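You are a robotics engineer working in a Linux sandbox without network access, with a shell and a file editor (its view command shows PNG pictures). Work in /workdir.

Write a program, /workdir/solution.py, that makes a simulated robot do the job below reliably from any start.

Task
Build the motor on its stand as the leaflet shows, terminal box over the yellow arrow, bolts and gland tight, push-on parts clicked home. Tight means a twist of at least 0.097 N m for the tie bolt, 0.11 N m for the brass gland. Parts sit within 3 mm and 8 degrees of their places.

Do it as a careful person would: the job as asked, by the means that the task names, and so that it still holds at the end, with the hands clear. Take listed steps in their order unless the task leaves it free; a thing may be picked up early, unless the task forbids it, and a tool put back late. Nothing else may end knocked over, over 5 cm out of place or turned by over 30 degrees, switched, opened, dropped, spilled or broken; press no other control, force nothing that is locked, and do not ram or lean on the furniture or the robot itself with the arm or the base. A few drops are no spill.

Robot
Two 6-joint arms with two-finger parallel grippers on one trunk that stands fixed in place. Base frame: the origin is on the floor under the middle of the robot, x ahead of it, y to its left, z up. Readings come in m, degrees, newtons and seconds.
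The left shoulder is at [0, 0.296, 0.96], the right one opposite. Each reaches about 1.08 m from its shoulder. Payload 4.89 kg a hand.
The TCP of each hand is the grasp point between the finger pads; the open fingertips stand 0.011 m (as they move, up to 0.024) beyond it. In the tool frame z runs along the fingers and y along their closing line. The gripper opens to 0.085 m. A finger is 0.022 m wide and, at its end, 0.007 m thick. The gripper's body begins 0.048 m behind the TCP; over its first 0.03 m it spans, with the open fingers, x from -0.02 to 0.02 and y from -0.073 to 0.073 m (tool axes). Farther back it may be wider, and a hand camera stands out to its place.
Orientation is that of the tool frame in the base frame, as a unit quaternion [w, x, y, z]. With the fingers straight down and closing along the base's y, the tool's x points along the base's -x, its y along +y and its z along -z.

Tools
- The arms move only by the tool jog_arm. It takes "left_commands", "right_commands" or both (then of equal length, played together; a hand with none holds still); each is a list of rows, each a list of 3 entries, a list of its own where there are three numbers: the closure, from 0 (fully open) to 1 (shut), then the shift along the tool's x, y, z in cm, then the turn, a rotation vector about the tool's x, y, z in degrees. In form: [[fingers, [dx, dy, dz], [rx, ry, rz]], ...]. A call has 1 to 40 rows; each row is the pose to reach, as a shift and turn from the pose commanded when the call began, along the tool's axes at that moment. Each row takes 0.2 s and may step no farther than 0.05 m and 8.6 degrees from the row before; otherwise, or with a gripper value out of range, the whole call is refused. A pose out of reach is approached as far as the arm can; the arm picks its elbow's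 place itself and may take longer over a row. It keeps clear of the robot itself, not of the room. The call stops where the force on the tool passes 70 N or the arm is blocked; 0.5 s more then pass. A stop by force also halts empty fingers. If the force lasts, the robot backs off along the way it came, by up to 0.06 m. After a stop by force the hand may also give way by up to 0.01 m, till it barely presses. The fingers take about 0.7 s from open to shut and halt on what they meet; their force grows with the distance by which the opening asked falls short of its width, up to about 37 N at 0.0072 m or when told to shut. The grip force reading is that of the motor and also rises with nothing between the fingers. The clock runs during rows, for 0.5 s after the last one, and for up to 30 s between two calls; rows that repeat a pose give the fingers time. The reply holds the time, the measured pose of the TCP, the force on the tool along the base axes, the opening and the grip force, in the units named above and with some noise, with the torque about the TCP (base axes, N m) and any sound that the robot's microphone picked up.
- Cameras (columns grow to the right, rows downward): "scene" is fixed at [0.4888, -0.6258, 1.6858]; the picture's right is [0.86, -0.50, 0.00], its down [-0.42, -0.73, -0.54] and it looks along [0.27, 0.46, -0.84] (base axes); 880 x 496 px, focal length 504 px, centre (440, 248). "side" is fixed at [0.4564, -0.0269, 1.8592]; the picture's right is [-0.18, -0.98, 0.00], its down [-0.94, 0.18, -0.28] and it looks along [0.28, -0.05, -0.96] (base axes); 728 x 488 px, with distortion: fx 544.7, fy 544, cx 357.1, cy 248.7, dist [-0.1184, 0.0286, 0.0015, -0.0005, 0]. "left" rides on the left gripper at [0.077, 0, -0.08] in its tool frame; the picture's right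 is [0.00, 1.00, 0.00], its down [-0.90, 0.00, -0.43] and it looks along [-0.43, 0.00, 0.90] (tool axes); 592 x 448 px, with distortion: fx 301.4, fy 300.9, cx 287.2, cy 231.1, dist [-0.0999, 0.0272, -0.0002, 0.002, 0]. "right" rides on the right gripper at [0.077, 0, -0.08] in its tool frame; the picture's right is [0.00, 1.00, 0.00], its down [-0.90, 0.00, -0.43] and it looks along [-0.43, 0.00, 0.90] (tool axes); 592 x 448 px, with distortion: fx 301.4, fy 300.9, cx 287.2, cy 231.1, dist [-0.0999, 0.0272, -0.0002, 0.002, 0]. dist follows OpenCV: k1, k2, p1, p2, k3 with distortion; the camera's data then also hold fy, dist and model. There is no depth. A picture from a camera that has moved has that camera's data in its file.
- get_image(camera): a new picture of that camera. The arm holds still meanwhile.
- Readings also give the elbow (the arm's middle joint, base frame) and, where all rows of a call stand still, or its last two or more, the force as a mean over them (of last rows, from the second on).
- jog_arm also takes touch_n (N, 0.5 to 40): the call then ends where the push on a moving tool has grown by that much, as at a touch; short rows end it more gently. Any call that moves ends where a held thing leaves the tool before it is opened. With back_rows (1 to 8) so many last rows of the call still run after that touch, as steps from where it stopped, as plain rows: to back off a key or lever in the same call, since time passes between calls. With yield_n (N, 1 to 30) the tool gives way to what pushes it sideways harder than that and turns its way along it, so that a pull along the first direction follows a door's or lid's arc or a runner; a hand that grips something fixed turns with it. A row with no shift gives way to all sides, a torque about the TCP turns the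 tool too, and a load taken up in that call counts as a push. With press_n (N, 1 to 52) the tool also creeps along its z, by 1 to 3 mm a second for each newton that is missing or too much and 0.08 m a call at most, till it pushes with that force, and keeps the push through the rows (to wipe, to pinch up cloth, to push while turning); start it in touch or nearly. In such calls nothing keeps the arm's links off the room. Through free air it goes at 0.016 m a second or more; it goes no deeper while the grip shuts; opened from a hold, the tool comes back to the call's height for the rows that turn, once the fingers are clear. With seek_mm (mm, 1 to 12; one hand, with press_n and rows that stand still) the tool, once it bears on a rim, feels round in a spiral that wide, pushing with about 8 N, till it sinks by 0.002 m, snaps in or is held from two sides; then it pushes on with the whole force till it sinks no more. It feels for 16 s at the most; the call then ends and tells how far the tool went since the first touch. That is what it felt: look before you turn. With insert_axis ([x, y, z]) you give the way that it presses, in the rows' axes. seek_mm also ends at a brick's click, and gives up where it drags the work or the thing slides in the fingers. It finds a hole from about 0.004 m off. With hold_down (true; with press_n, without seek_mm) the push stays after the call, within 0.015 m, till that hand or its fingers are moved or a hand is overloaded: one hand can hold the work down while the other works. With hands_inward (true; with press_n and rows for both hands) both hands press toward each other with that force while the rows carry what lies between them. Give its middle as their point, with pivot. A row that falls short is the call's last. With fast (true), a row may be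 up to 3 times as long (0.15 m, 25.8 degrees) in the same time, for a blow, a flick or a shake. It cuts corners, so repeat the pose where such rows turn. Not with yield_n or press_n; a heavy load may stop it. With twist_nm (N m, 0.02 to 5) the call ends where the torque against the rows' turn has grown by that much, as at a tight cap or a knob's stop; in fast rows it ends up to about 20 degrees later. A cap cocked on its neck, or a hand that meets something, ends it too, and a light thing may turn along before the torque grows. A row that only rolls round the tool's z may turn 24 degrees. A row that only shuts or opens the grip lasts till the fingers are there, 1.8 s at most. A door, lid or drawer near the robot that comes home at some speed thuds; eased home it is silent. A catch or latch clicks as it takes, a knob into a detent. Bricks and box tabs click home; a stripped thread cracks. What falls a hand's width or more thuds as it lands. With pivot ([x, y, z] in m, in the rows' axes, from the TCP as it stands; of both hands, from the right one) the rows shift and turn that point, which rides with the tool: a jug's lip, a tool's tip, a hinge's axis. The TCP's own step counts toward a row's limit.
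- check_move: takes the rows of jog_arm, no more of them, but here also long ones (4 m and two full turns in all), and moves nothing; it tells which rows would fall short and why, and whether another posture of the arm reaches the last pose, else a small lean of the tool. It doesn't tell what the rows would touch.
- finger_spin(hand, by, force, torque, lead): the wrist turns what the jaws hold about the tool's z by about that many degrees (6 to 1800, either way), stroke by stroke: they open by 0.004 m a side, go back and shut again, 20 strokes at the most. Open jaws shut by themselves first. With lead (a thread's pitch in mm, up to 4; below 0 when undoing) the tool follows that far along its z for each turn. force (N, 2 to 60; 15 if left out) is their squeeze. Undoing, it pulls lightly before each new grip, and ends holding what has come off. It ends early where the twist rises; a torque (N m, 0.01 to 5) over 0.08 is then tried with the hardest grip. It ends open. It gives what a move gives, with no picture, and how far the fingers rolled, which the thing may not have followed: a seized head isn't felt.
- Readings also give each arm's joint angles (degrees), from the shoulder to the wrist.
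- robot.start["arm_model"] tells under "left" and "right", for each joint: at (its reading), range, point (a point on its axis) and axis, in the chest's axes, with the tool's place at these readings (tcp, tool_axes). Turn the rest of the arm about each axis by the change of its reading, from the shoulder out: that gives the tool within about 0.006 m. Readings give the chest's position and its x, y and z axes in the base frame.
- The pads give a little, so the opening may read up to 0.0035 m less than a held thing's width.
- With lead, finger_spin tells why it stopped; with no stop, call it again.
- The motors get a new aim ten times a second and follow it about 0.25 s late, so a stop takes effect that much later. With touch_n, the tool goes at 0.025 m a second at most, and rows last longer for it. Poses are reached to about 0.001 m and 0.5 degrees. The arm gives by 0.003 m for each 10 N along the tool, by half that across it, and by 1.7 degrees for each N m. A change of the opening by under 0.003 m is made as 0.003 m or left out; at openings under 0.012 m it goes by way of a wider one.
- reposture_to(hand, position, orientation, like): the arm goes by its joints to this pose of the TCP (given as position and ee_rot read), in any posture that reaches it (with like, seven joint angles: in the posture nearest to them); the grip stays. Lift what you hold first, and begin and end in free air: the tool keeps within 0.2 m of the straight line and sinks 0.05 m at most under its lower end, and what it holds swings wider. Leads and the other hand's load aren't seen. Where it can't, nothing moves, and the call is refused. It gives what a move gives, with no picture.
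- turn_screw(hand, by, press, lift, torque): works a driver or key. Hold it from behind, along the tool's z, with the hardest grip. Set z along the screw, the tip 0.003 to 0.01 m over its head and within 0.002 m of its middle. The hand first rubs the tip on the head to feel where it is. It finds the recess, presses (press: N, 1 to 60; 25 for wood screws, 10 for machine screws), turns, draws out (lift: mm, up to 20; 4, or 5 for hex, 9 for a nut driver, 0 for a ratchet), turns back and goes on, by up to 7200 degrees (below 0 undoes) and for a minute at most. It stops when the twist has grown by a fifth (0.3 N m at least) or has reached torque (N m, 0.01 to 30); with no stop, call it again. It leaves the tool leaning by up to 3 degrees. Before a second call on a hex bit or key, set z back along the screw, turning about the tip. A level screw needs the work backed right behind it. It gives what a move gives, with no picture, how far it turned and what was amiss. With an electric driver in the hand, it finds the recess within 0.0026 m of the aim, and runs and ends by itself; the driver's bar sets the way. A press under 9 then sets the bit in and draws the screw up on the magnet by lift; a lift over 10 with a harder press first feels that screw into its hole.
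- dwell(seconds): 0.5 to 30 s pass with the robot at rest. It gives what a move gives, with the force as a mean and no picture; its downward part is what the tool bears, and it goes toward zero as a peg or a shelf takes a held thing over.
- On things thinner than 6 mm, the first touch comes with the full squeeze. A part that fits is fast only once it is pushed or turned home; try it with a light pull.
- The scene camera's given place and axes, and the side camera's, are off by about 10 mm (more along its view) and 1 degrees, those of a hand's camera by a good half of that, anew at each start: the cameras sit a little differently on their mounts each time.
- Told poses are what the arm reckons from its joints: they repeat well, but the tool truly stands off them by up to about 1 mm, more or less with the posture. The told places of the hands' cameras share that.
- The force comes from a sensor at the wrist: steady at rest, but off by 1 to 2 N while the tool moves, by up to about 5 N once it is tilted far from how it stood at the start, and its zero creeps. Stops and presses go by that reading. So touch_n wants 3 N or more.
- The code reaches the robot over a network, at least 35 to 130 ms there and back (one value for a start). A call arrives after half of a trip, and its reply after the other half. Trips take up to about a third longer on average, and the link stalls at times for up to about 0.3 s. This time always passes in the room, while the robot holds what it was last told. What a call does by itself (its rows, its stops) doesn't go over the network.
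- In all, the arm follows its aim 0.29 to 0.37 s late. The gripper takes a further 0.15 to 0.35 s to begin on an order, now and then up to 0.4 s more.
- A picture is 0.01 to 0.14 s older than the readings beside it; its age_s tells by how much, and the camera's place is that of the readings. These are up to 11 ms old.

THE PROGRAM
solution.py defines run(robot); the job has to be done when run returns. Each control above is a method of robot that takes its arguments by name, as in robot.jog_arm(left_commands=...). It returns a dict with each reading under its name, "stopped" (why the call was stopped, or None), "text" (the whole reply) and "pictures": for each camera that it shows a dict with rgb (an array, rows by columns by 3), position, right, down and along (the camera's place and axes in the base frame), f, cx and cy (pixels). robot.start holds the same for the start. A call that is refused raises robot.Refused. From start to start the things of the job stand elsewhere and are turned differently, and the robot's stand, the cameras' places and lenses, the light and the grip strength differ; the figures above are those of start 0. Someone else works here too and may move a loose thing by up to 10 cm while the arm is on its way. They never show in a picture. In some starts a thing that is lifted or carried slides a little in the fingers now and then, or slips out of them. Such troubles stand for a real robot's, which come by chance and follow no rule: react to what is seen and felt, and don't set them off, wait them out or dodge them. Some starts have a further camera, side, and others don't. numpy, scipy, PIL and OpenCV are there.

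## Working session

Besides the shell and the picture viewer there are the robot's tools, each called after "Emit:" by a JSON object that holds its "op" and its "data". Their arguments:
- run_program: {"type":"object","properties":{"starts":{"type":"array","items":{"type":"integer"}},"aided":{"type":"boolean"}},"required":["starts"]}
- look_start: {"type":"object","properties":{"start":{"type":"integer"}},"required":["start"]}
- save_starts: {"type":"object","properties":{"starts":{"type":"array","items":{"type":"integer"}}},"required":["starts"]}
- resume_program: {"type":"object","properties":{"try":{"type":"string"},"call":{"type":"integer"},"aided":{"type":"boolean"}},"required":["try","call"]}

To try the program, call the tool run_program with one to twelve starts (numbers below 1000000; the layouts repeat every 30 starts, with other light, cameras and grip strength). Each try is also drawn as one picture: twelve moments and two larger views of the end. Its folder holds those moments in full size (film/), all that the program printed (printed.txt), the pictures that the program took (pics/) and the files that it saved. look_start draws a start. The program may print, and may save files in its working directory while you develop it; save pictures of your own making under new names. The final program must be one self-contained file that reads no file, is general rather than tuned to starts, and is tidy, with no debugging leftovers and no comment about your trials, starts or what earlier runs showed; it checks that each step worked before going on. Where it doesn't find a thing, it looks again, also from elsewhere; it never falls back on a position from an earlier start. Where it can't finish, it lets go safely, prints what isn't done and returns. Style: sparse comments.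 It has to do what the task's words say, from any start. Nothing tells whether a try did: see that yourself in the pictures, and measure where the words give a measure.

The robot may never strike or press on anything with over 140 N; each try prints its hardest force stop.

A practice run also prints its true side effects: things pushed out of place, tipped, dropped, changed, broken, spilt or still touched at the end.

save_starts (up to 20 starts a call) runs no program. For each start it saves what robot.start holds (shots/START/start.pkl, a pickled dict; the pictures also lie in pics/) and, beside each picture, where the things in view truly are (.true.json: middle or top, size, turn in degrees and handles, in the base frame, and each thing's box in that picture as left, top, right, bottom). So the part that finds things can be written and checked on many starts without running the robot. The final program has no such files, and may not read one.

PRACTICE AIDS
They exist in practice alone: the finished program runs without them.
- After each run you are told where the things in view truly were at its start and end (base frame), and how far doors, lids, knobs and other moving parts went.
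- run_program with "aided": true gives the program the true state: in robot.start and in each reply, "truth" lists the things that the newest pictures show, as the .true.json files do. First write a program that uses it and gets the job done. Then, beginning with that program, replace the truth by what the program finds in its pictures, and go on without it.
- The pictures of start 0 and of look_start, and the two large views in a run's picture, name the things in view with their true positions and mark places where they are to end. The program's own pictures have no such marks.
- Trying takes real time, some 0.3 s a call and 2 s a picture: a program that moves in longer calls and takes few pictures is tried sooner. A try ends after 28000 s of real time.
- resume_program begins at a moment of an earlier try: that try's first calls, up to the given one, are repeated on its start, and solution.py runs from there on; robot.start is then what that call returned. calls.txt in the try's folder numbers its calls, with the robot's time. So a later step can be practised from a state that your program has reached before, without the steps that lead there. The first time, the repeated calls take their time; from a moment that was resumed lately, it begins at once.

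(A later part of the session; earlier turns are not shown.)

```bash
cd /workdir; cat src/50_find.py
```

```text
# ---------------------------------------------------------------- finding things

BENCH = 0.725
CELL = 2 * MM
CORNER = np.array([0.4, -0.8])
GRID = np.stack(np.meshgrid(np.arange(0.4, 1.3, CELL), np.arange(-0.8, 0.9, CELL), indexing='ij'), -1)
HIDDEN = 255


def cell_of(points, size=CELL, cells=GRID.shape[:2]):
    index = np.rint((points[..., :2] - CORNER) / size).astype(int)
    return np.clip(index[..., 0], 0, cells[0] - 1), np.clip(index[..., 1], 0, cells[1] - 1)


def disc(radius):
    return cv2.getStructuringElement(cv2.MORPH_ELLIPSE, (2 * round(radius) + 1,) * 2)


def colour_table(views):
    """Log-likelihood of each paint for each colour code of one camera; its last column is that of the best paint."""
    rgb = np.vstack([view.rgb[::4, ::4].reshape(-1, 3) for view in views]).astype(float)
    bench = np.median(rgb[(rgb[:, 1] > 1.07 * rgb[:, 0]) & (rgb[:, 1] > 1.02 * rgb[:, 2])], 0) + 8

    def tones(rgb):
        red, green, blue = np.log((rgb + 8) / bench).T
        return np.c_[(red + green + blue) / 3, red - green, blue - green]

    seen, columns = tones(np.indices((64, 64, 64)).reshape(3, -1).T * 4 + 1.5), []
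    for light, red, blue, *spread in PAINTS.values():
        shown = np.minimum(np.exp(np.array([[red, 0, blue]]) + light - (red + blue) / 3) * bench - 8, 255)
        columns.append(-4 * np.log1p((((seen - tones(shown)) / spread) ** 2).sum(1) / 5) - np.log(spread).sum())
    mirrored = np.max([columns[PAINT_NAMES.index(name)] for name in ('white', 'grey', 'dark', 'bench')], 0)
    columns[PAINT_NAMES.index('steel')] = np.maximum(columns[PAINT_NAMES.index('steel')], mirrored - 1)
    return np.array(columns + [np.max(columns, 0)], np.float32).T.copy()


def colour_codes(rgb):
    return (rgb // 4) @ np.array([4096, 64, 1])


def draw_ground(view, things, bench_outline=None):
    """Notes in the view how unlike bare ground each pixel is (0 to 1; below 0 where a known thing hides the ground)."""
    ground = np.full(view.rgb.shape[:2], 0 if bench_outline is None else HIDDEN, np.uint8)
    eye, ahead = view.pose[:3, 3], view.pose[:3, 2]

    def fill(points, value):
        points = points[(points - eye) @ ahead > 0.01]
        if len(points) > 2:
            cv2.fillConvexPoly(ground, cv2.convexHull(np.rint(view.project(points)).astype(np.int32)), value)

    if bench_outline is not None:
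        pixels = np.dstack(np.meshgrid(*(np.arange(0, size, 4) + 1.5 for size in ground.shape[::-1]))).reshape(-1, 2)
        on = bench_outline[cell_of(view.on_level(pixels, BENCH))].reshape(-(-ground.shape[0] // 4), -1)
        ground[cv2.resize(on.astype(np.uint8), ground.shape[::-1], interpolation=cv2.INTER_NEAREST) > 0] = 0
    solids = [(carry(pose, solid.hull), solid.paint) for shape, pose in things for solid in shape.solids]
    for hull, paint in sorted(solids, key=lambda solid: solid[0][:, 2].max()):
        fill(hull, PAINT_NAMES.index(paint) if paint in ('grey', 'iron') else HIDDEN)
    for solid in view.fingers:
        fill(carry(view.tool @ SIDEWAYS, solid.hull), HIDDEN)
    known = (ground != HIDDEN) & (cv2.dilate(ground, disc(1)) == cv2.erode(ground, disc(1)))
    table, codes = view.hand.colours, colour_codes(view.rgb)
    texture = cv2.GaussianBlur(np.sqrt(view.tensor[..., 0] + view.tensor[..., 2]) * known, (0, 0), 1.5)
    odd = np.maximum((table[codes, -1] - table[codes, ground * known]) / 2.5, texture / 4 - 1)
    for paint in np.unique(ground[known & (ground > 0)]):
        light = np.log(view.rgb[ground == paint].mean(1) + 8)
        light -= np.median(light)
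        odd[ground == paint] = np.max([odd[ground == paint], light / 0.12 - 1, -light / 0.3 - 1.5], 0)
    view.odd = np.where(known, np.clip(odd, 0, 1), -1).astype(np.float32)


def evidence(view, points, paints):
    """How much better those paints explain the picture at these points than the known ground does, and where that is seen."""
    pixels, table = view.project(points), view.hand.colours
    odd, codes = view.sample(view.odd, pixels, cv2.INTER_NEAREST), colour_codes(view.sample(view.rgb, pixels))
    seen = view.inside(pixels) & (odd >= 0)
    return np.clip((table[codes, paints] - table[codes, -1] + 2.5 * odd) / 2, -1, 1) * seen, seen


def survey_level(views, heights, paint):
    """Mean evidence for a paint at those heights, over every second cell."""
    points = np.dstack([GRID, heights])[::2, ::2]
    total, count = np.zeros((2, *points.shape[:2]), np.float32)
    for view in views:
        near = norm(points[..., :2] - view.pose[:2, 3]) < 1.4 * (view.pose[2, 3] - BENCH)
        gain, seen = evidence(view, points[near], paint)
        total[near] += gain
        count[near] += seen
    return (total - 0.2 * (count == 0)) / (count + 0.5)


def bench_map(views):
    """The bench top's outline, and what stands at its back: the leaflet and bins."""
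    green, count = np.zeros((2, *GRID.shape[:2]), np.float32)
    points = np.dstack([GRID, np.full(GRID.shape[:2], BENCH)])
    for view in views:
        draw_ground(view, [])
        near = norm(GRID - view.pose[:2, 3]) < 0.65
        pixels = view.project(points[near])
        seen = view.inside(pixels) & (view.sample(view.odd, pixels, cv2.INTER_NEAREST) >= 0)
        fits = view.hand.colours[colour_codes(view.sample(view.rgb, pixels))]
        green[near] += seen & (fits[:, 0] == fits[:, -1])
        count[near] += seen
    bare = cv2.morphologyEx((green > 0.3 * count).astype(np.uint8), cv2.MORPH_OPEN, disc(3))
    _, labels, stats, _ = cv2.connectedComponentsWithStats(bare)
    top = labels == 1 + np.argmax(stats[1:, cv2.CC_STAT_AREA])
    outline = cv2.fillConvexPoly(np.zeros_like(bare), cv2.convexHull(cv2.findNonZero(top.astype(np.uint8))), 1)
    covered = (outline & ~top).astype(np.uint8)
    covered[GRID[..., 0] > 1.2] |= 1 - outline[GRID[..., 0] > 1.2]
    _, labels = cv2.connectedComponents(cv2.morphologyEx(covered, cv2.MORPH_OPEN, disc(25)))
    backdrop = np.isin(labels, labels[(GRID[..., 0] > 1.2) & (labels > 0)]).astype(np.uint8)
    return outline > 0, cv2.dilate(backdrop, disc(11)) & covered > 0


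def best_views(views, point, count):
    """The views that show the point nearest and most from above."""
    showing = [view for view in views if view.sees(point[None])[0] and view.inside(view.project(point), 8)]
    return sorted(showing, key=lambda view: norm((view.pose[:3, 3] - point) * (1.5, 1.5, 1)))[:count]


def colour_scores(shape, pose, shifts, views, limit=70):
    """Mean evidence over the shape's visible surface, for each shift of the pose."""
    total = np.zeros(len(shifts))
    for view in views:
        eye = carry(inverse(pose), view.pose[:3, 3])
        facing = (unit(eye - shape.points) * shape.normals).sum(1)
        chosen = np.flatnonzero(facing > 0.15)
        chosen = chosen[::len(chosen) // limit + 1]
        chosen = chosen[~shape.hides(eye, shape.points[chosen])]
        gain, _ = evidence(view, carry(pose, shape.points[chosen]) + shifts[:, None], shape.paints[chosen])
        total += gain @ facing[chosen] / (facing[chosen].sum() + 1e-9)
    return total / max(len(views), 1)


def clearance(shape, pose, support):
    """How far the shape is above the support; below 0 if it is sunk into it."""
    points = carry(pose, shape.points)
    least = np.min([support[cell_of(points + offset)] for offset in 3 * MM * np.array([X, -X, Y, -Y])], 0)
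    return (points[:, 2] - least).min()


def lowered(shape, pose, support):
    return shifted(pose, -clearance(shape, pose, support) * Z)


def resting(shape, rotation, place, support):
    """The pose with its middle over the place."""
    return lowered(shape, frame((*(place[:2] - (rotation @ shape.middle)[:2]), BENCH), rotation), support)


def leans(kind, place, support):
    """Level and, if the place is by the edge of a plate, tipped over that edge."""
    ring = np.array([polar(0.8 * SHAPES[kind].reach, a) for a in range(0, 360, 15)])
    heights = support[cell_of(place + ring)]
    if kind in LEVEL or np.ptp(heights) == 0:
        return [UP]
    return [UP, turn(np.cross(unit(np.r_[(heights - heights.mean()) @ ring, 0]), Z), 17)]


def rotations(kind):
    period = PERIODS.get(kind, 0)
    for rest in RESTS.get(kind, (UP,)):
        turns = (period if kind != 'gland' else 0) if abs(rest[2, 2]) > 0.9 else 360
        yield from (turn(Z, a) @ rest for a in range(0, max(turns, 1), 15))


def centre_of(kind, pose):
    return carry(pose, CORES[kind].hull.mean(0))


def likely_places(kind, views, allowed, support):
    """Peaks of the paint of the part's most telling solid, at its height in each way that the part may lie."""
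    shape, core, places, chosen = SHAPES[kind], CORES[kind], [], []
    radius, bore = np.median(np.ptp(core.hull, axis=0)) / 2, getattr(core, 'bore', 0) * (kind == 'stator')
    half = int(1.5 * radius / (2 * CELL)) + 2
    rho = norm(np.indices((2 * half + 1,) * 2).T - half) * 2 * CELL
    inner, outer = (rho <= radius) & (rho >= bore), rho > radius + 2 * CELL
    heights = {round((core.hull @ rest[2]).max() - (shape.points @ rest[2]).min(), 2) for rest in RESTS.get(kind, (UP,))}
    for height in heights:
        level = survey_level(views, support + height, PAINT_NAMES.index(core.paint))
        level = cv2.filter2D(level, -1, inner / inner.sum()) - 0.6 * cv2.filter2D(np.maximum(level, 0), -1, outer / outer.sum())
        level[~allowed[::2, ::2]] = -9
        peaks = np.argwhere((level == cv2.dilate(level, disc(min(radius / (2 * CELL), 10)))) & (level > -0.5))
        places += [(level[i, j], GRID[2 * i, 2 * j]) for i, j in peaks]
    for _, place in sorted(places, key=first, reverse=True)[:60]:
        if all(norm(place - other) > 10 * MM for other in chosen):
            chosen.append(place)
    return chosen


def judged(shape, pose, views, spread, others, axes=UP):
    """Fits the pose. Returns its rating by edges and colours, the pose, and how much of its edges is seen."""
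    pose, met, length = fit(shape, pose, views, spread, others, axes=axes)
    return met + 0.4 * colour_scores(shape, pose, np.zeros((1, 3)), views, 300)[0], pose, length


def likeliest(trials):
    """Of fits to the same views, the one that explains the most."""
    usual = np.mean([length for _, _, length in trials]) + 1
    return max(trials, key=lambda trial: (trial[0] - 0.75) * (1 + trial[2] / usual))[:2]


def screw_contrast(pose, views):
    """Above 0 where the pictures show the block's screws on its top, below 0 where they show that face plain."""
    screws, gaps = (np.array([(x, y, 34) for x in xs for y in (-5, 5)]) * MM for xs in ((-10, 0, 10), (-5, 5)))
    total = 0
    for view in views:
        way = view.pose[:3, 3] - carry(pose, screws.mean(0))
        area = unit(way) @ pose[:3, 2] / norm(way) ** 2
        if area > 2 and view.sees(carry(pose, screws)).mean() > 0.6:
            tones = [np.log(view.sample(view.rgb, view.project(carry(pose, spots))) + 8.0).mean(0) for spots in (screws, gaps)]
            total += area * np.clip((tones[0] - tones[1]) @ (-1, 1, 0) / 0.04 - 1, -1, 1)
    return total


def screws_on_top(pose, views, others):
    """The block fits its outline in four ways; this is the one that agrees with its screws."""
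    shape = SHAPES['block']
    ways = [swung(pose, pose[:3, 1], a, carry(pose, shape.middle)) for a in QUARTERS]
    ways = [fit(shape, way, views[:4], (1, 1, 1, 2, 2, 2), others, False)[0] for way in ways]
    return max(ways, key=lambda way: screw_contrast(way, views) - (way[2, 2] < -0.7))


def explain(kind, guesses, views, others, support, slide):
    """The best fit from the guesses (likeliest first) and from its quarter turns, with its rating.
    Doubted are poses that are hidden, sunk or afloat, and bolts, since any long edge looks like one."""
    shape, free = SHAPES[kind], np.array((slide, slide, 5, 14, 14, 15))
    usual = free * (1, 1, 0, 0, 0, 1) if kind in LEVEL else free

    def trial(pose, spread, doubt=0.0):
        rating, pose, length = judged(shape, pose, views[:4], spread, others)
        points = carry(pose, shape.points[::len(shape.points) // 60 + 1])
        doubt += np.interp(max(view.sees(points, others).mean() for view in views[:4]), (0.2, 0.55), (0.8, 0))
        doubt += np.interp(clearance(shape, pose, support) / MM, (-20, -3, 3, 12), (0.5, 0, 0, 0.1))
        return rating - doubt - 0.2 * (kind == 'bolt'), pose, length

    trials = [trial(pose, usual) for pose in guesses[:3]]
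    if max(trials, key=first)[0] < 0.45:
        return 0, None
    trials += [trial(pose, usual) for pose in guesses[3:9]]
    pose = likeliest(trials)[1]
    if kind in LEVEL:
        trials.append(trial(pose, free / 2, 0.08))
    else:
        turns = [swung(pose, axis, a, centre_of(kind, pose)) for axis in pose[:3, :3].T for a in QUARTERS[1:]]
        trials += [trial(lowered(shape, way, support), free, 0.03) for way in turns]
    pose = likeliest(trials)[1]
    rating, pose = likeliest(trials + [trial(pose, share * usual) for share in (0.3, 0.6, 1.2)])
    return rating, screws_on_top(pose, views, others) if kind == 'block' else pose


def tidied(kind, pose, support):
    """The pose set level and down on the support, where it nearly is."""
    shape = SHAPES[kind]
    if kind in RINGS and pose[2, 2] < 0:
        pose = swung(pose, pose[:3, 0], 180, centre_of(kind, pose))
    up, facet = pose[2, :3], {60: 60, 180: 90}.get(PERIODS.get(kind), 1e-6)
    flat = np.sign(up[2]) * Z if abs(up[2]) > 0.7 else np.r_[polar(1, heading(up) - wrapped(heading(up) - 90, facet)), 0]
    hard_to_see = kind in (*RINGS, 'gland') and np.ptp(support[cell_of(carry(pose, shape.points))]) == 0
    if angle(up, flat) < (12 if hard_to_see else 4.5):
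        pose = swung(pose, np.cross(pose[:3, :3] @ flat, Z), angle(up, flat), centre_of(kind, pose))
    return lowered(shape, pose, support) if abs(clearance(shape, pose, support)) < 3.5 * MM else pose


def find(kind, views, others, allowed, support):
    """The best pose of that kind of thing in the views, with its rating."""
    shape, best = SHAPES[kind], (0, None)
    steps = np.linspace(-1, 1, 7) * max(0.25 * shape.reach, 9 * MM)
    shifts = np.array([(x, y, 0) for x in steps for y in steps])
    for place in likely_places(kind, views, allowed, support)[:14]:
        near, guesses, kept = best_views(views, np.r_[place, support[cell_of(place)] + 0.02], 8), [], []
        for lean, rotation in itertools.product(leans(kind, place, support), rotations(kind)) if near else ():
            middle = place + (rotation @ (shape.middle - CORES[kind].hull.mean(0)))[:2]
            pose = resting(shape, lean @ rotation, middle, support)
            scores = colour_scores(shape, pose, shifts, near[:4])
            guesses.append((scores.max(), shifted(pose, shifts[scores.argmax()])))
        for score, pose in sorted(guesses, key=first, reverse=True):
            if score > -0.2 and all(apart(pose, other)[1] > 16 for other in kept):
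                kept.append(pose)
        if kept:
            best = max(best, explain(kind, kept, near, others, support, max(steps[1] - steps[0], 6 * MM) / MM), key=first)
        if best[0] > 0.8:
            break
    return best


def upright_bolt(pose, views, others):
    return likeliest([judged(SHAPES['bolt'], pose, views, (s, s, s, s, s, 30), others) for s in (1, 2, 4)])


def held_pose(kind, view, others):
    """The pose of the part between the fingers, with its rating. It may have slid, or swung about the closing line."""
    (shape, pose), view.held = view.held[0], []
    draw_ground(view, [])
    closing, pads = view.tool[:3, 1], carry(view.tool, (tip_depth(view.opening) - 5 * MM) * Z)
    across = unit(np.cross(closing, Z))
    axes = np.c_[across, closing, np.cross(across, closing)]

    def trial(pose, spread, doubt):
        rating, pose, length = judged(shape, pose, [view], spread, others, axes)
        return rating - doubt, pose, length

    trials = [trial(pose, (0.7, 0.5, 0.7, 1, 2, 1), 0), trial(shifted(pose, -4 * MM * Z), (0.5, 0.5, 8, 1.5, 7, 2), 0.06)]
    trials += [trial(swung(shifted(pose, -3 * MM * Z), closing, a, pads), (6, 0.5, 7, 1, 12, 2), 0.2)
               for a in (-80, -60, -40, -20, 20, 40, 60, 80)]
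    if kind == 'gland':
        trials.append(trial(swung(pose, closing, 180, centre_of(kind, pose)), (2, 0.5, 2, 1, 3, 1), 0.05))
    note('held', *[f'{t[0]:.2f}' for t in trials])
    rating, pose = likeliest(trials)
    view.held = [(shape, pose)]
    return rating, pose


def pose_on_axis(kind, pose, height, views, others):
    """The best fit of a part at that pose, or stuck up to that much above it, with its rating."""
    shape, yaw = SHAPES[kind], 30 if PERIODS.get(kind) == 60 else 2 * (kind in PERIODS)
    for view in views:
        draw_ground(view, [])
    trials = [judged(shape, pose, views, (1.5, 1.5, 2, 1.5, 1.5, yaw), others)]
    for rise in np.arange(-4 * MM, height + 8 * MM, 8 * MM):
        rating, stuck, length = judged(shape, shifted(pose, rise * Z), views, (4, 4, 5, 12, 12, yaw), others)
        trials.append((rating - 0.14, stuck, length))
    note('axis', *[f'{t[0]:.2f}' for t in trials])
    return likeliest(trials)
```

```bash
cd /workdir; cat src/60_plan.py src/70_cell.py
```

```text
# ---------------------------------------------------------------- room for the hand

FINE = 1 * MM
MARGINS = (1, 3, 6, 10)
TIP_COSTS, BODY_COSTS = (np.inf, 4, 1.2, 0.3), (np.inf, 30, 3, 0.6)
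STEEPEST = 53


class Thing:
    def __init__(self, name, pose, lost=False):
        self.name, self.kind, self.pose, self.lost = name, name.split()[-1], pose, lost
        self.shape, self.loose = SHAPES[self.kind], name not in ('tray', 'stand')
        self.seen_by, self.tried = None, []

    @property
    def middle(self):
        return carry(self.pose, self.shape.middle)


class Relief:
    """The height of all that stands on the bench, widened by each of the margins."""

    def __init__(self, ground, things):
        heights = ground.copy()
        for shape, pose in things:
            points = carry(pose, shape.dense).astype(np.float32)
            np.maximum.at(heights, cell_of(points, FINE, heights.shape), points[:, 2])
        self.bare, self.levels = heights, []
        for margin, grow in zip(MARGINS, np.diff(MARGINS, prepend=0)):
            heights = cv2.dilate(heights, disc(grow))
            self.levels.append(heights + (0.6 + 0.25 * margin) * MM)
        self.coarse = cv2.dilate(heights[::10, ::10], disc(1))
        self.far = cv2.dilate(self.coarse, disc(5))

    def crowding(self, tools, opening):
        """For each tool pose, a cost that grows as the hand comes nearer to anything."""
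        total, tools = np.zeros(len(tools)), tools.astype(np.float32)
        for points, costs in zip(hand_points(round(opening / MM)), (TIP_COSTS, BODY_COSTS)):
            world = points @ tools[:, :3, :3].transpose(0, 2, 1) + tools[:, None, :3, 3]
            owner, index = np.nonzero(world[..., 2] < self.coarse[cell_of(world, 10 * FINE, self.coarse.shape)] + 4 * MM)
            world, cost = world[owner, index], np.zeros(len(tools))
            for level, value in zip(self.levels[::-1], costs[::-1]):
                hit = world[:, 2] < level[cell_of(world, FINE, level.shape)]
                owner, world = owner[hit], world[hit]
                cost[owner] = value
            total += cost
        return total

    def depth(self, points, wide=False):
        """How far the lowest of the points lies under the heights round it."""
        level = self.far if wide else self.coarse
        return (level[cell_of(points, 10 * FINE, level.shape)] - points[..., 2]).max(-1)


# ---------------------------------------------------------------- grasps

def handles(kind):
    """Places for the pads (mm): point, closing line, width, how far the fingertips pass the point and stand beside it, cost."""
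    usual = (0, -7, 7) if kind in ('gland', 'block') else (0,)

    def across(width, *spots, lines=(90,), cost=0, slides=usual):
        return [((0, 0, z), (*polar(1, a), 0), width, bite, slide, cost + extra)
                for z, bite, extra in spots for a in lines for slide in slides]

    def endwise(height, *bites):
        return [((0, 0, height / 2), (0, 0, sign), height, bite, slide, 1 + (5 - bite) / 1.5)
                for sign in (-1, 1) for bite in bites for slide in usual]

    return {
        'flange': across(42, (15, 4, 0), (16, 2.5, 2), lines=range(0, 90, 15)),
        'bearing': across(32, (5, 4.5, 0), (7, 4, 0.7), (7.5, 2.5, 3)),
        'stator': [((*polar(radius, a), z), (*polar(sign, a), 0), width + slack, 6, 0, cost + extra + abs(wrapped(a + 90)) / 45)
                   for radius, width, angles, cost in ((36.5, 33.5, QUARTERS, 0), (31.4, 23.7, range(45, 360, 90), 2))
                   for a in angles for sign in (-1, 1) for z, slack, extra in ((57, 0, 0), (62, 2.5, 6))],
        'rotor': across(11.5, (150, 12, 0)) + across(44, (80, 10, 2), (86, 6, 3)),
        'washer': across(30, (2, 3.5, 0), (2.5, 2.5, 1.5), (2.5, 1.2, 6)),
        'shield': across(42, (20, 5, 0), (21, 3, 2), lines=range(0, 90, 15)),
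        'bolt': across(13, (92, 6, 0), (94, 3, 2), lines=(30,)) + across(15, (92, 4, 8), lines=(0,))
        + across(15, (92, 3, 8), lines=(0,), slides=(-8.5, 8.5)) + across(13, (92, 3, 8), lines=(30,), slides=(-8.5, 8.5))
        + across(5.2, (64, 3, 10), lines=(0,), slides=(0, -7, 7)) + across(5.2, (64, 2, 12), lines=(12, 48)),
        'capacitor': across(30, (46, 8, 0), (50, 4, 1), (30, 8, 1)),
        'block': across(22, (29, 3, 1), (24, 5, 0), (17, 6, 0), (7, 4, 1)) + endwise(34, 5, -4)
        + across(32, (29, 3, 1), (24, 5, 0), (17, 6, 0), lines=(0,), cost=0.3),
        'gland': across(20, (15, 4, 0), (17, 2, 1), lines=(30,)) + across(23, (15, 4, 2), (17, 2, 3), lines=(0,))
        + endwise(31, 3, -1.5),
        'lid': across(36, (19, 2, 2), (16, 3, 1), (11, 5, 0), (6, 3, 1), (3, 2, 2)) + endwise(22, 5)
        + [((0, y, z), X, 44, bite, 0, cost + abs(y) / 8) for y in (-9, 0, 9)
           for z, bite, cost in ((19, 2, 2), (16, 3, 1), (11, 5, 0), (4, 2, 2))],
        'seal': across(22, (4, 4.5, 0), (5, 3.5, 1.5), (5.5, 2, 7)),
        'fan': across(24, (21, 5, 0), (23, 3, 1)),
        'collar': across(18.6, (4, 4.5, 0), (5, 3.5, 1.5), (5.5, 2, 7)),
        'cowl': across(33.2, (80, 6, 0), (82, 4, 1)),
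    }[kind]


GAPS = ((8 * MM, 0), (4 * MM, 1.5), (2 * MM, 5))


@functools.cache
def grasps(kind):
    """Tool poses in the part's frame, with the width, the gap to leave on each side and a cost for each."""
    shape, rows = SHAPES[kind], []
    leans = (8, 15, 22, 30, 37) + (() if kind in LEVEL else (45, 52, 60, 75, 90, 105, 120, 135, 150, 165))
    for point, line, width, bite, slide, cost in handles(kind):
        for lean in (0, 180) + leans + tuple(-a for a in leans):
            along = turn(line, lean) @ (X if abs(line[2]) else -Z)
            tip = (point + bite * along + slide * np.cross(line, along)) * MM
            tool = frame(tip - tip_depth(width * MM) * along, np.c_[np.cross(line, along), line, along])
            for gap, extra in GAPS:
                near = [shape.distance(carry(tool, points)).min()
                        for opening in (width + 2, width + 2 * gap / MM) for points in hand_points(round(opening))]
                if min(near[::2]) > 0.4 * MM and min(near[1::2]) > 4 * MM:
                    rows.append((tool, width * MM, gap, cost + extra + abs(slide) / 2))
    return [np.array(column) for column in zip(*rows)]


def alike(kind, pose):
    """The poses that cannot be told from this one."""
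    period = PERIODS.get(kind, 0)
    if not period and abs(pose[2, 2]) < 0.99:
        pose = pose @ frame(rotation=turn(Z, heading(pose[2, :2])))
    return np.array([pose @ frame(rotation=turn(Z, a)) for a in range(0, 360, period or 15)])


class Stop:
    """A pose of a part, with the cheapest way for each hand to hold it there by each grasp.
    With a guide, the part goes into or over that thing for the last `depth` of its way down.
    With skews, wide open fingers may also come that many degrees askew and turn the part as they shut.
    Tool poses like those already tried cost more."""

    def __init__(self, kind, pose, relief, hands, cost=0, guide=None, depth=0, holds=None, skews=(), tried=()):
        self.cost, self.guide, self.depth, square = cost, guide, depth, alike(kind, pose)
        self.poses = np.vstack([square] + [alike(kind, swung(pose, Z, a, centre_of(kind, pose))) for a in skews])
        self.holds, self.widths, self.gaps, extra = holds or grasps(kind)
        tools = self.poses[:, None] @ self.holds
        lean, tilt = angle(tools[..., :3, 2], -Z), np.abs(90 - angle(tools[..., :3, 1], Z))
        own = np.where((lean < STEEPEST) & (tilt < 35), (lean / 16) ** 2 + (tilt / 10) ** 2 + extra, np.inf)
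        own[len(square):] += np.where(self.gaps == GAPS[0][0], 12, np.inf)
        for tool in tried:
            parallel = (np.abs(tools[..., :3, 1] @ tool[:3, 1]) > 0.93) & (tools[..., :3, 2] @ tool[:3, 2] > 0.96)
            own += 6 * (parallel & (norm(tools[..., :3, 3] - tool[:3, 3]) < 15 * MM))
        if kind == 'rotor' and pose[2, 2] < 0.9:
            own[:, self.widths < 0.02] = np.inf  # a lying rotor would swing down from a grip on its shaft
        body = carry(pose, SHAPES[kind].points)
        rise = max(relief.depth(body), 0) + 20 * MM
        costs, possible = np.full((len(hands), *own.shape), np.inf), np.isfinite(own)
        for hand, strain in zip(hands, costs):
            strain[possible] = hand.strain(tools[possible], relief, rise)
        possible = np.isfinite(costs.min(0))
        for width, gap in set(zip(self.widths, self.gaps)):
            chosen = possible & (self.widths == width) & (self.gaps == gap)
            own[chosen] += np.maximum(*(relief.crowding(tools[chosen], opening) for opening in (width, width + 2 * gap)))
        costs += own
        # Grasps that differ in the gap alone are the same hold, so each takes the best gap of its kin.
        kin = np.unique(self.holds.round(6), axis=0, return_inverse=True)[1].ravel()
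        self.choices = [[min((costs[h, k, g], k, g) for g in np.flatnonzero(kin == hold) for k in [costs[h, :, g].argmin()])
                         for hold in range(kin.max() + 1)] for h in range(len(hands))]
        self.costs = np.array(self.choices)[..., 0]

    def way(self, hand, hold):
        """The part's pose, the tool's pose, the width and the gap."""
        _, k, g = self.choices[hand][hold]
        return self.poses[k], self.poses[k] @ self.holds[g], self.widths[g], self.gaps[g]


def first_move(start, goals, rests):
    """The cheapest chain of carries from start to one of the goals: its cost, and its first hand, hold and stop."""
    stops = goals + rests
    onward = np.array([stop.cost if stop in goals else np.inf for stop in stops])
    costs, extra = np.array([stop.costs for stop in stops]), np.array([stop.cost for stop in stops])
    for _ in range(3):
        cheapest = (costs + onward[:, None, None]).min(0)
        onward = np.minimum(onward, (costs + cheapest).min((1, 2)) + extra)
    total = costs + onward[:, None, None] + start.costs
    index, hand, hold = np.unravel_index(total.argmin(), total.shape)
    return total.min(), hand, hold, stops[index]


# ---------------------------------------------------------------- what is where on the bench

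# Each hand's viewpoints (x, y, yaw, pitch): a first round, and a second one for what the first has missed.
ROUNDS = (((0.8, 0.54, -70, 0), (0.78, 0.4, 0, 0), (0.76, 0.12, -10, 0), (0.8, 0.02, 70, 0), (0.9, 0.12, 135, 12), (0.93, 0.4, 160, 15)),
          ((0.88, 0.58, 60, 8), (0.9, 0.28, 0, 10), (0.86, 0, -30, 10), (0.62, 0, -20, 0), (0.62, 0.26, 20, 0), (0.64, 0.55, 0, 0)))
SIDES = [turn(Y, -pitch) @ turn(Z, yaw) @ DOWN for yaw, pitch in ((-120, 10), (0, 0), (120, 10))]
FREE_STANDING = ('flange', 'cowl', 'stator', 'shield', 'fan', 'block', 'lid', 'gland', 'capacitor', 'rotor')
BOLTS = ('first bolt', 'second bolt', 'third bolt', 'fourth bolt')
# The least rating of a fit, and that for a bolt in a hole, of which little shows.
SURE, FAINT = 0.65, 0.38


class Bench:
    def __init__(self, robot):
        self.hands = [Hand(robot, name) for name in ('left', 'right')]
        self.things = {}
        self.ground = np.full(2 * np.array(GRID.shape[:2]), BENCH + 0.19, np.float32)
        self.support = np.full(GRID.shape[:2], BENCH)
        self.outline = None

    def known(self, *without):
        left_out = (*without, *(hand.load for hand in self.hands))
        return [thing for thing in self.things.values() if thing not in left_out and not thing.lost]

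    def scenery(self, *without):
        return [(thing.shape, thing.pose) for thing in self.known(*without)]

    def relief(self, *without):
        return Relief(self.ground, self.scenery(*without))

    def nearest_hand(self, point):
        return min(self.hands, key=lambda hand: norm(hand.shoulder - point))

    def park(self, hand):
        aside = frame((0.45, 0.62 * hand.side, 1.03), DOWN)
        if apart(hand.pose, aside)[0] > 0.02:
            hand.travel(aside, self.relief())

    def travel(self, hand, goal, opening=None, land=True):
        """Moves one hand, with the other one out of the way."""
        self.park(self.hands[hand is self.hands[0]])
        hand.travel(goal, self.relief(), opening, land)

    def look_at(self, hand, point, rotation, distance, slant, opening=None):
        """A picture of the point from that distance, along a line slanted that many degrees from the tool's z."""
        eye = point - distance * rotation @ turn(Y, -slant) @ Z
        self.travel(hand, hand.within_reach(frame(eye - rotation @ hand.mount[:3, 3], rotation)), opening, land=False)
        return hand.look()

    def overview(self, viewpoints):
        views = []
        for hand in self.hands:
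            for x, y, yaw, pitch in viewpoints:
                goal = frame((x, y * hand.side, 1.03), turn(Y, -pitch) @ turn(Z, yaw * hand.side) @ DOWN)
                self.travel(hand, goal, WIDE, land=False)
                views.append(hand.look())
        return views

    def survey(self):
        views = self.overview(ROUNDS[0])
        for hand in self.hands:
            own = [view for view in views if view.hand is hand]
            calibrate(hand, own)
            hand.colours = colour_table(own)
        outline, backdrop = bench_map(views)
        self.outline = outline & ~backdrop
        for name in ('tray', 'stand'):
            self.things[name] = thing = Thing(name, np.eye(4), lost=True)
            if not self.search(thing, views, self.outline):
                views += self.overview(ROUNDS[1])
                if not self.search(thing, views, self.outline):
                    raise Trouble(f'the {name} is not to be found')
            inside = carry(inverse(thing.pose), np.dstack([GRID, self.support + 5 * MM]))
            self.support[thing.shape.solids[0].distance(inside) < 0] = BENCH + 10 * MM
        tray = self.things['tray'].pose
        for name, at in PEGS.items():
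            self.things[name] = Thing(name, tray @ frame(np.r_[at, 22] * MM))
        for name, hole in zip(BOLTS, self.rack()):
            self.things[name] = Thing(name, hole)
        for name in FREE_STANDING:
            self.things[name] = Thing(name, self.things['stand'].pose, lost=True)
        if not self.search_lost(views, self.outline):
            self.search_lost(views + self.overview(ROUNDS[1]), self.outline)
        slope = cv2.distanceTransform(backdrop.astype(np.uint8), cv2.DIST_L2, 3) * CELL * 2
        self.ground = (BENCH + backdrop * np.minimum(0.05 + slope, 0.29)).astype(np.float32).repeat(2, 0).repeat(2, 1)

    def search(self, thing, views, allowed, perched=False, least=SURE):
        """Looks for a thing on the bench and its plates or, if perched, on top of the known things."""
        others, support = self.scenery(thing), self.support
        if perched:
            support = cv2.dilate(Relief(0 * self.ground + BENCH, others).bare[::2, ::2].astype(float), disc(1))
            allowed = allowed & (cv2.dilate(support - self.support, disc(3)) > 5 * MM)
        for view in views:
            draw_ground(view, *([[]] if perched else [others, self.outline]))
        rating, pose = find(thing.kind, views, others, allowed, support)
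        for hole in self.rack() if thing.kind == 'bolt' else ():
            near = best_views(views, hole[:3, 3] + 0.09 * Z, 4)
            if near and all(apart(hole, other.pose)[0] > 0.01 for other in self.known() if other.kind == 'bolt'):
                rating, pose = max((rating, pose), upright_bolt(hole, near, others), key=first)
        note('search', thing, pose, rating, views=views)
        if rating > least + 0.1 * perched:
            thing.pose, thing.lost, thing.seen_by = tidied(thing.kind, pose, support), False, None
        return not thing.lost

    def search_lost(self, *how):
        return all([self.search(thing, *how) for thing in self.things.values() if thing.lost])

    def rack(self):
        return [self.things['tray'].pose @ frame(np.r_[at, 10] * MM) for at in RACK]

    def confirm(self, thing, views):
        """Fits a loose thing near where it was. Returns whether it is still there."""
        others = self.scenery(thing)
        for view in views:
            draw_ground(view, others, self.outline)
        if in_hole := thing.kind == 'bolt' and thing.pose[2, 2] > 0.95:
            rating, pose = upright_bolt(thing.pose, views, others)
        else:
            rating, pose = explain(thing.kind, [thing.pose], views, others, self.support, 5)
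        note('confirm', thing, pose, rating, views=views)
        thing.lost = rating < (FAINT if in_hole else SURE)
        if not thing.lost:
            # Heights are known better than they are seen.
            drop = (centre_of(thing.kind, pose) - centre_of(thing.kind, thing.pose))[2]
            pose = tidied(thing.kind, shifted(pose, -drop * Z * (abs(drop) < 3.5 * MM)), self.support)
            thing.pose = fit(thing.shape, pose, views, (2, 2, 0, 0, 0, 2), others)[0]
            note('tidied', thing, thing.pose)
        return not thing.lost

    def inspect(self, thing, hand, tool, opening):
        """Looks at a loose thing from near by, before that hand takes it."""
        point = np.r_[thing.middle[:2], max(tool[2, 3], thing.middle[2] + 0.02)]
        views = [self.look_at(hand, point, tool[:3, :3], distance, slant, opening) for distance, slant in ((0.19, 3), (0.17, 31))]
        while self.confirm(thing, views):
            if thing.kind != 'block' or screw_contrast(thing.pose, views) > 0 or thing.pose[2, 2] < -0.7 or len(views) > 4:
                thing.seen_by = hand.name
                return
            views.append(self.look_at(hand, point, turn(Z, heading(thing.pose[:3, 2]) + 180) @ DOWN, 0.185, 36))

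    def recover(self, thing):
        """Finds a thing that has fallen or was moved: round its last place, and then all over the bench."""
        place = np.r_[thing.middle[:2], BENCH]
        views = [self.look_at(self.nearest_hand(place), place, side, 0.335, 15, WIDE) for side in SIDES]
        for other in self.known():
            if other.loose and norm(other.middle[:2] - place[:2]) < 0.1:
                self.confirm(other, views)
        allowed, rounds = self.outline & (norm(GRID - place[:2]) < 0.2), list(ROUNDS)
        while not any(self.search_lost(views, allowed, perched, SURE + 0.07 * len(rounds)) for perched in (False, True)) and rounds:
            views, allowed = views + self.overview(rounds.pop(0)), self.outline
        if thing.lost:
            raise Trouble(f'the {thing.name} is not to be found')
```

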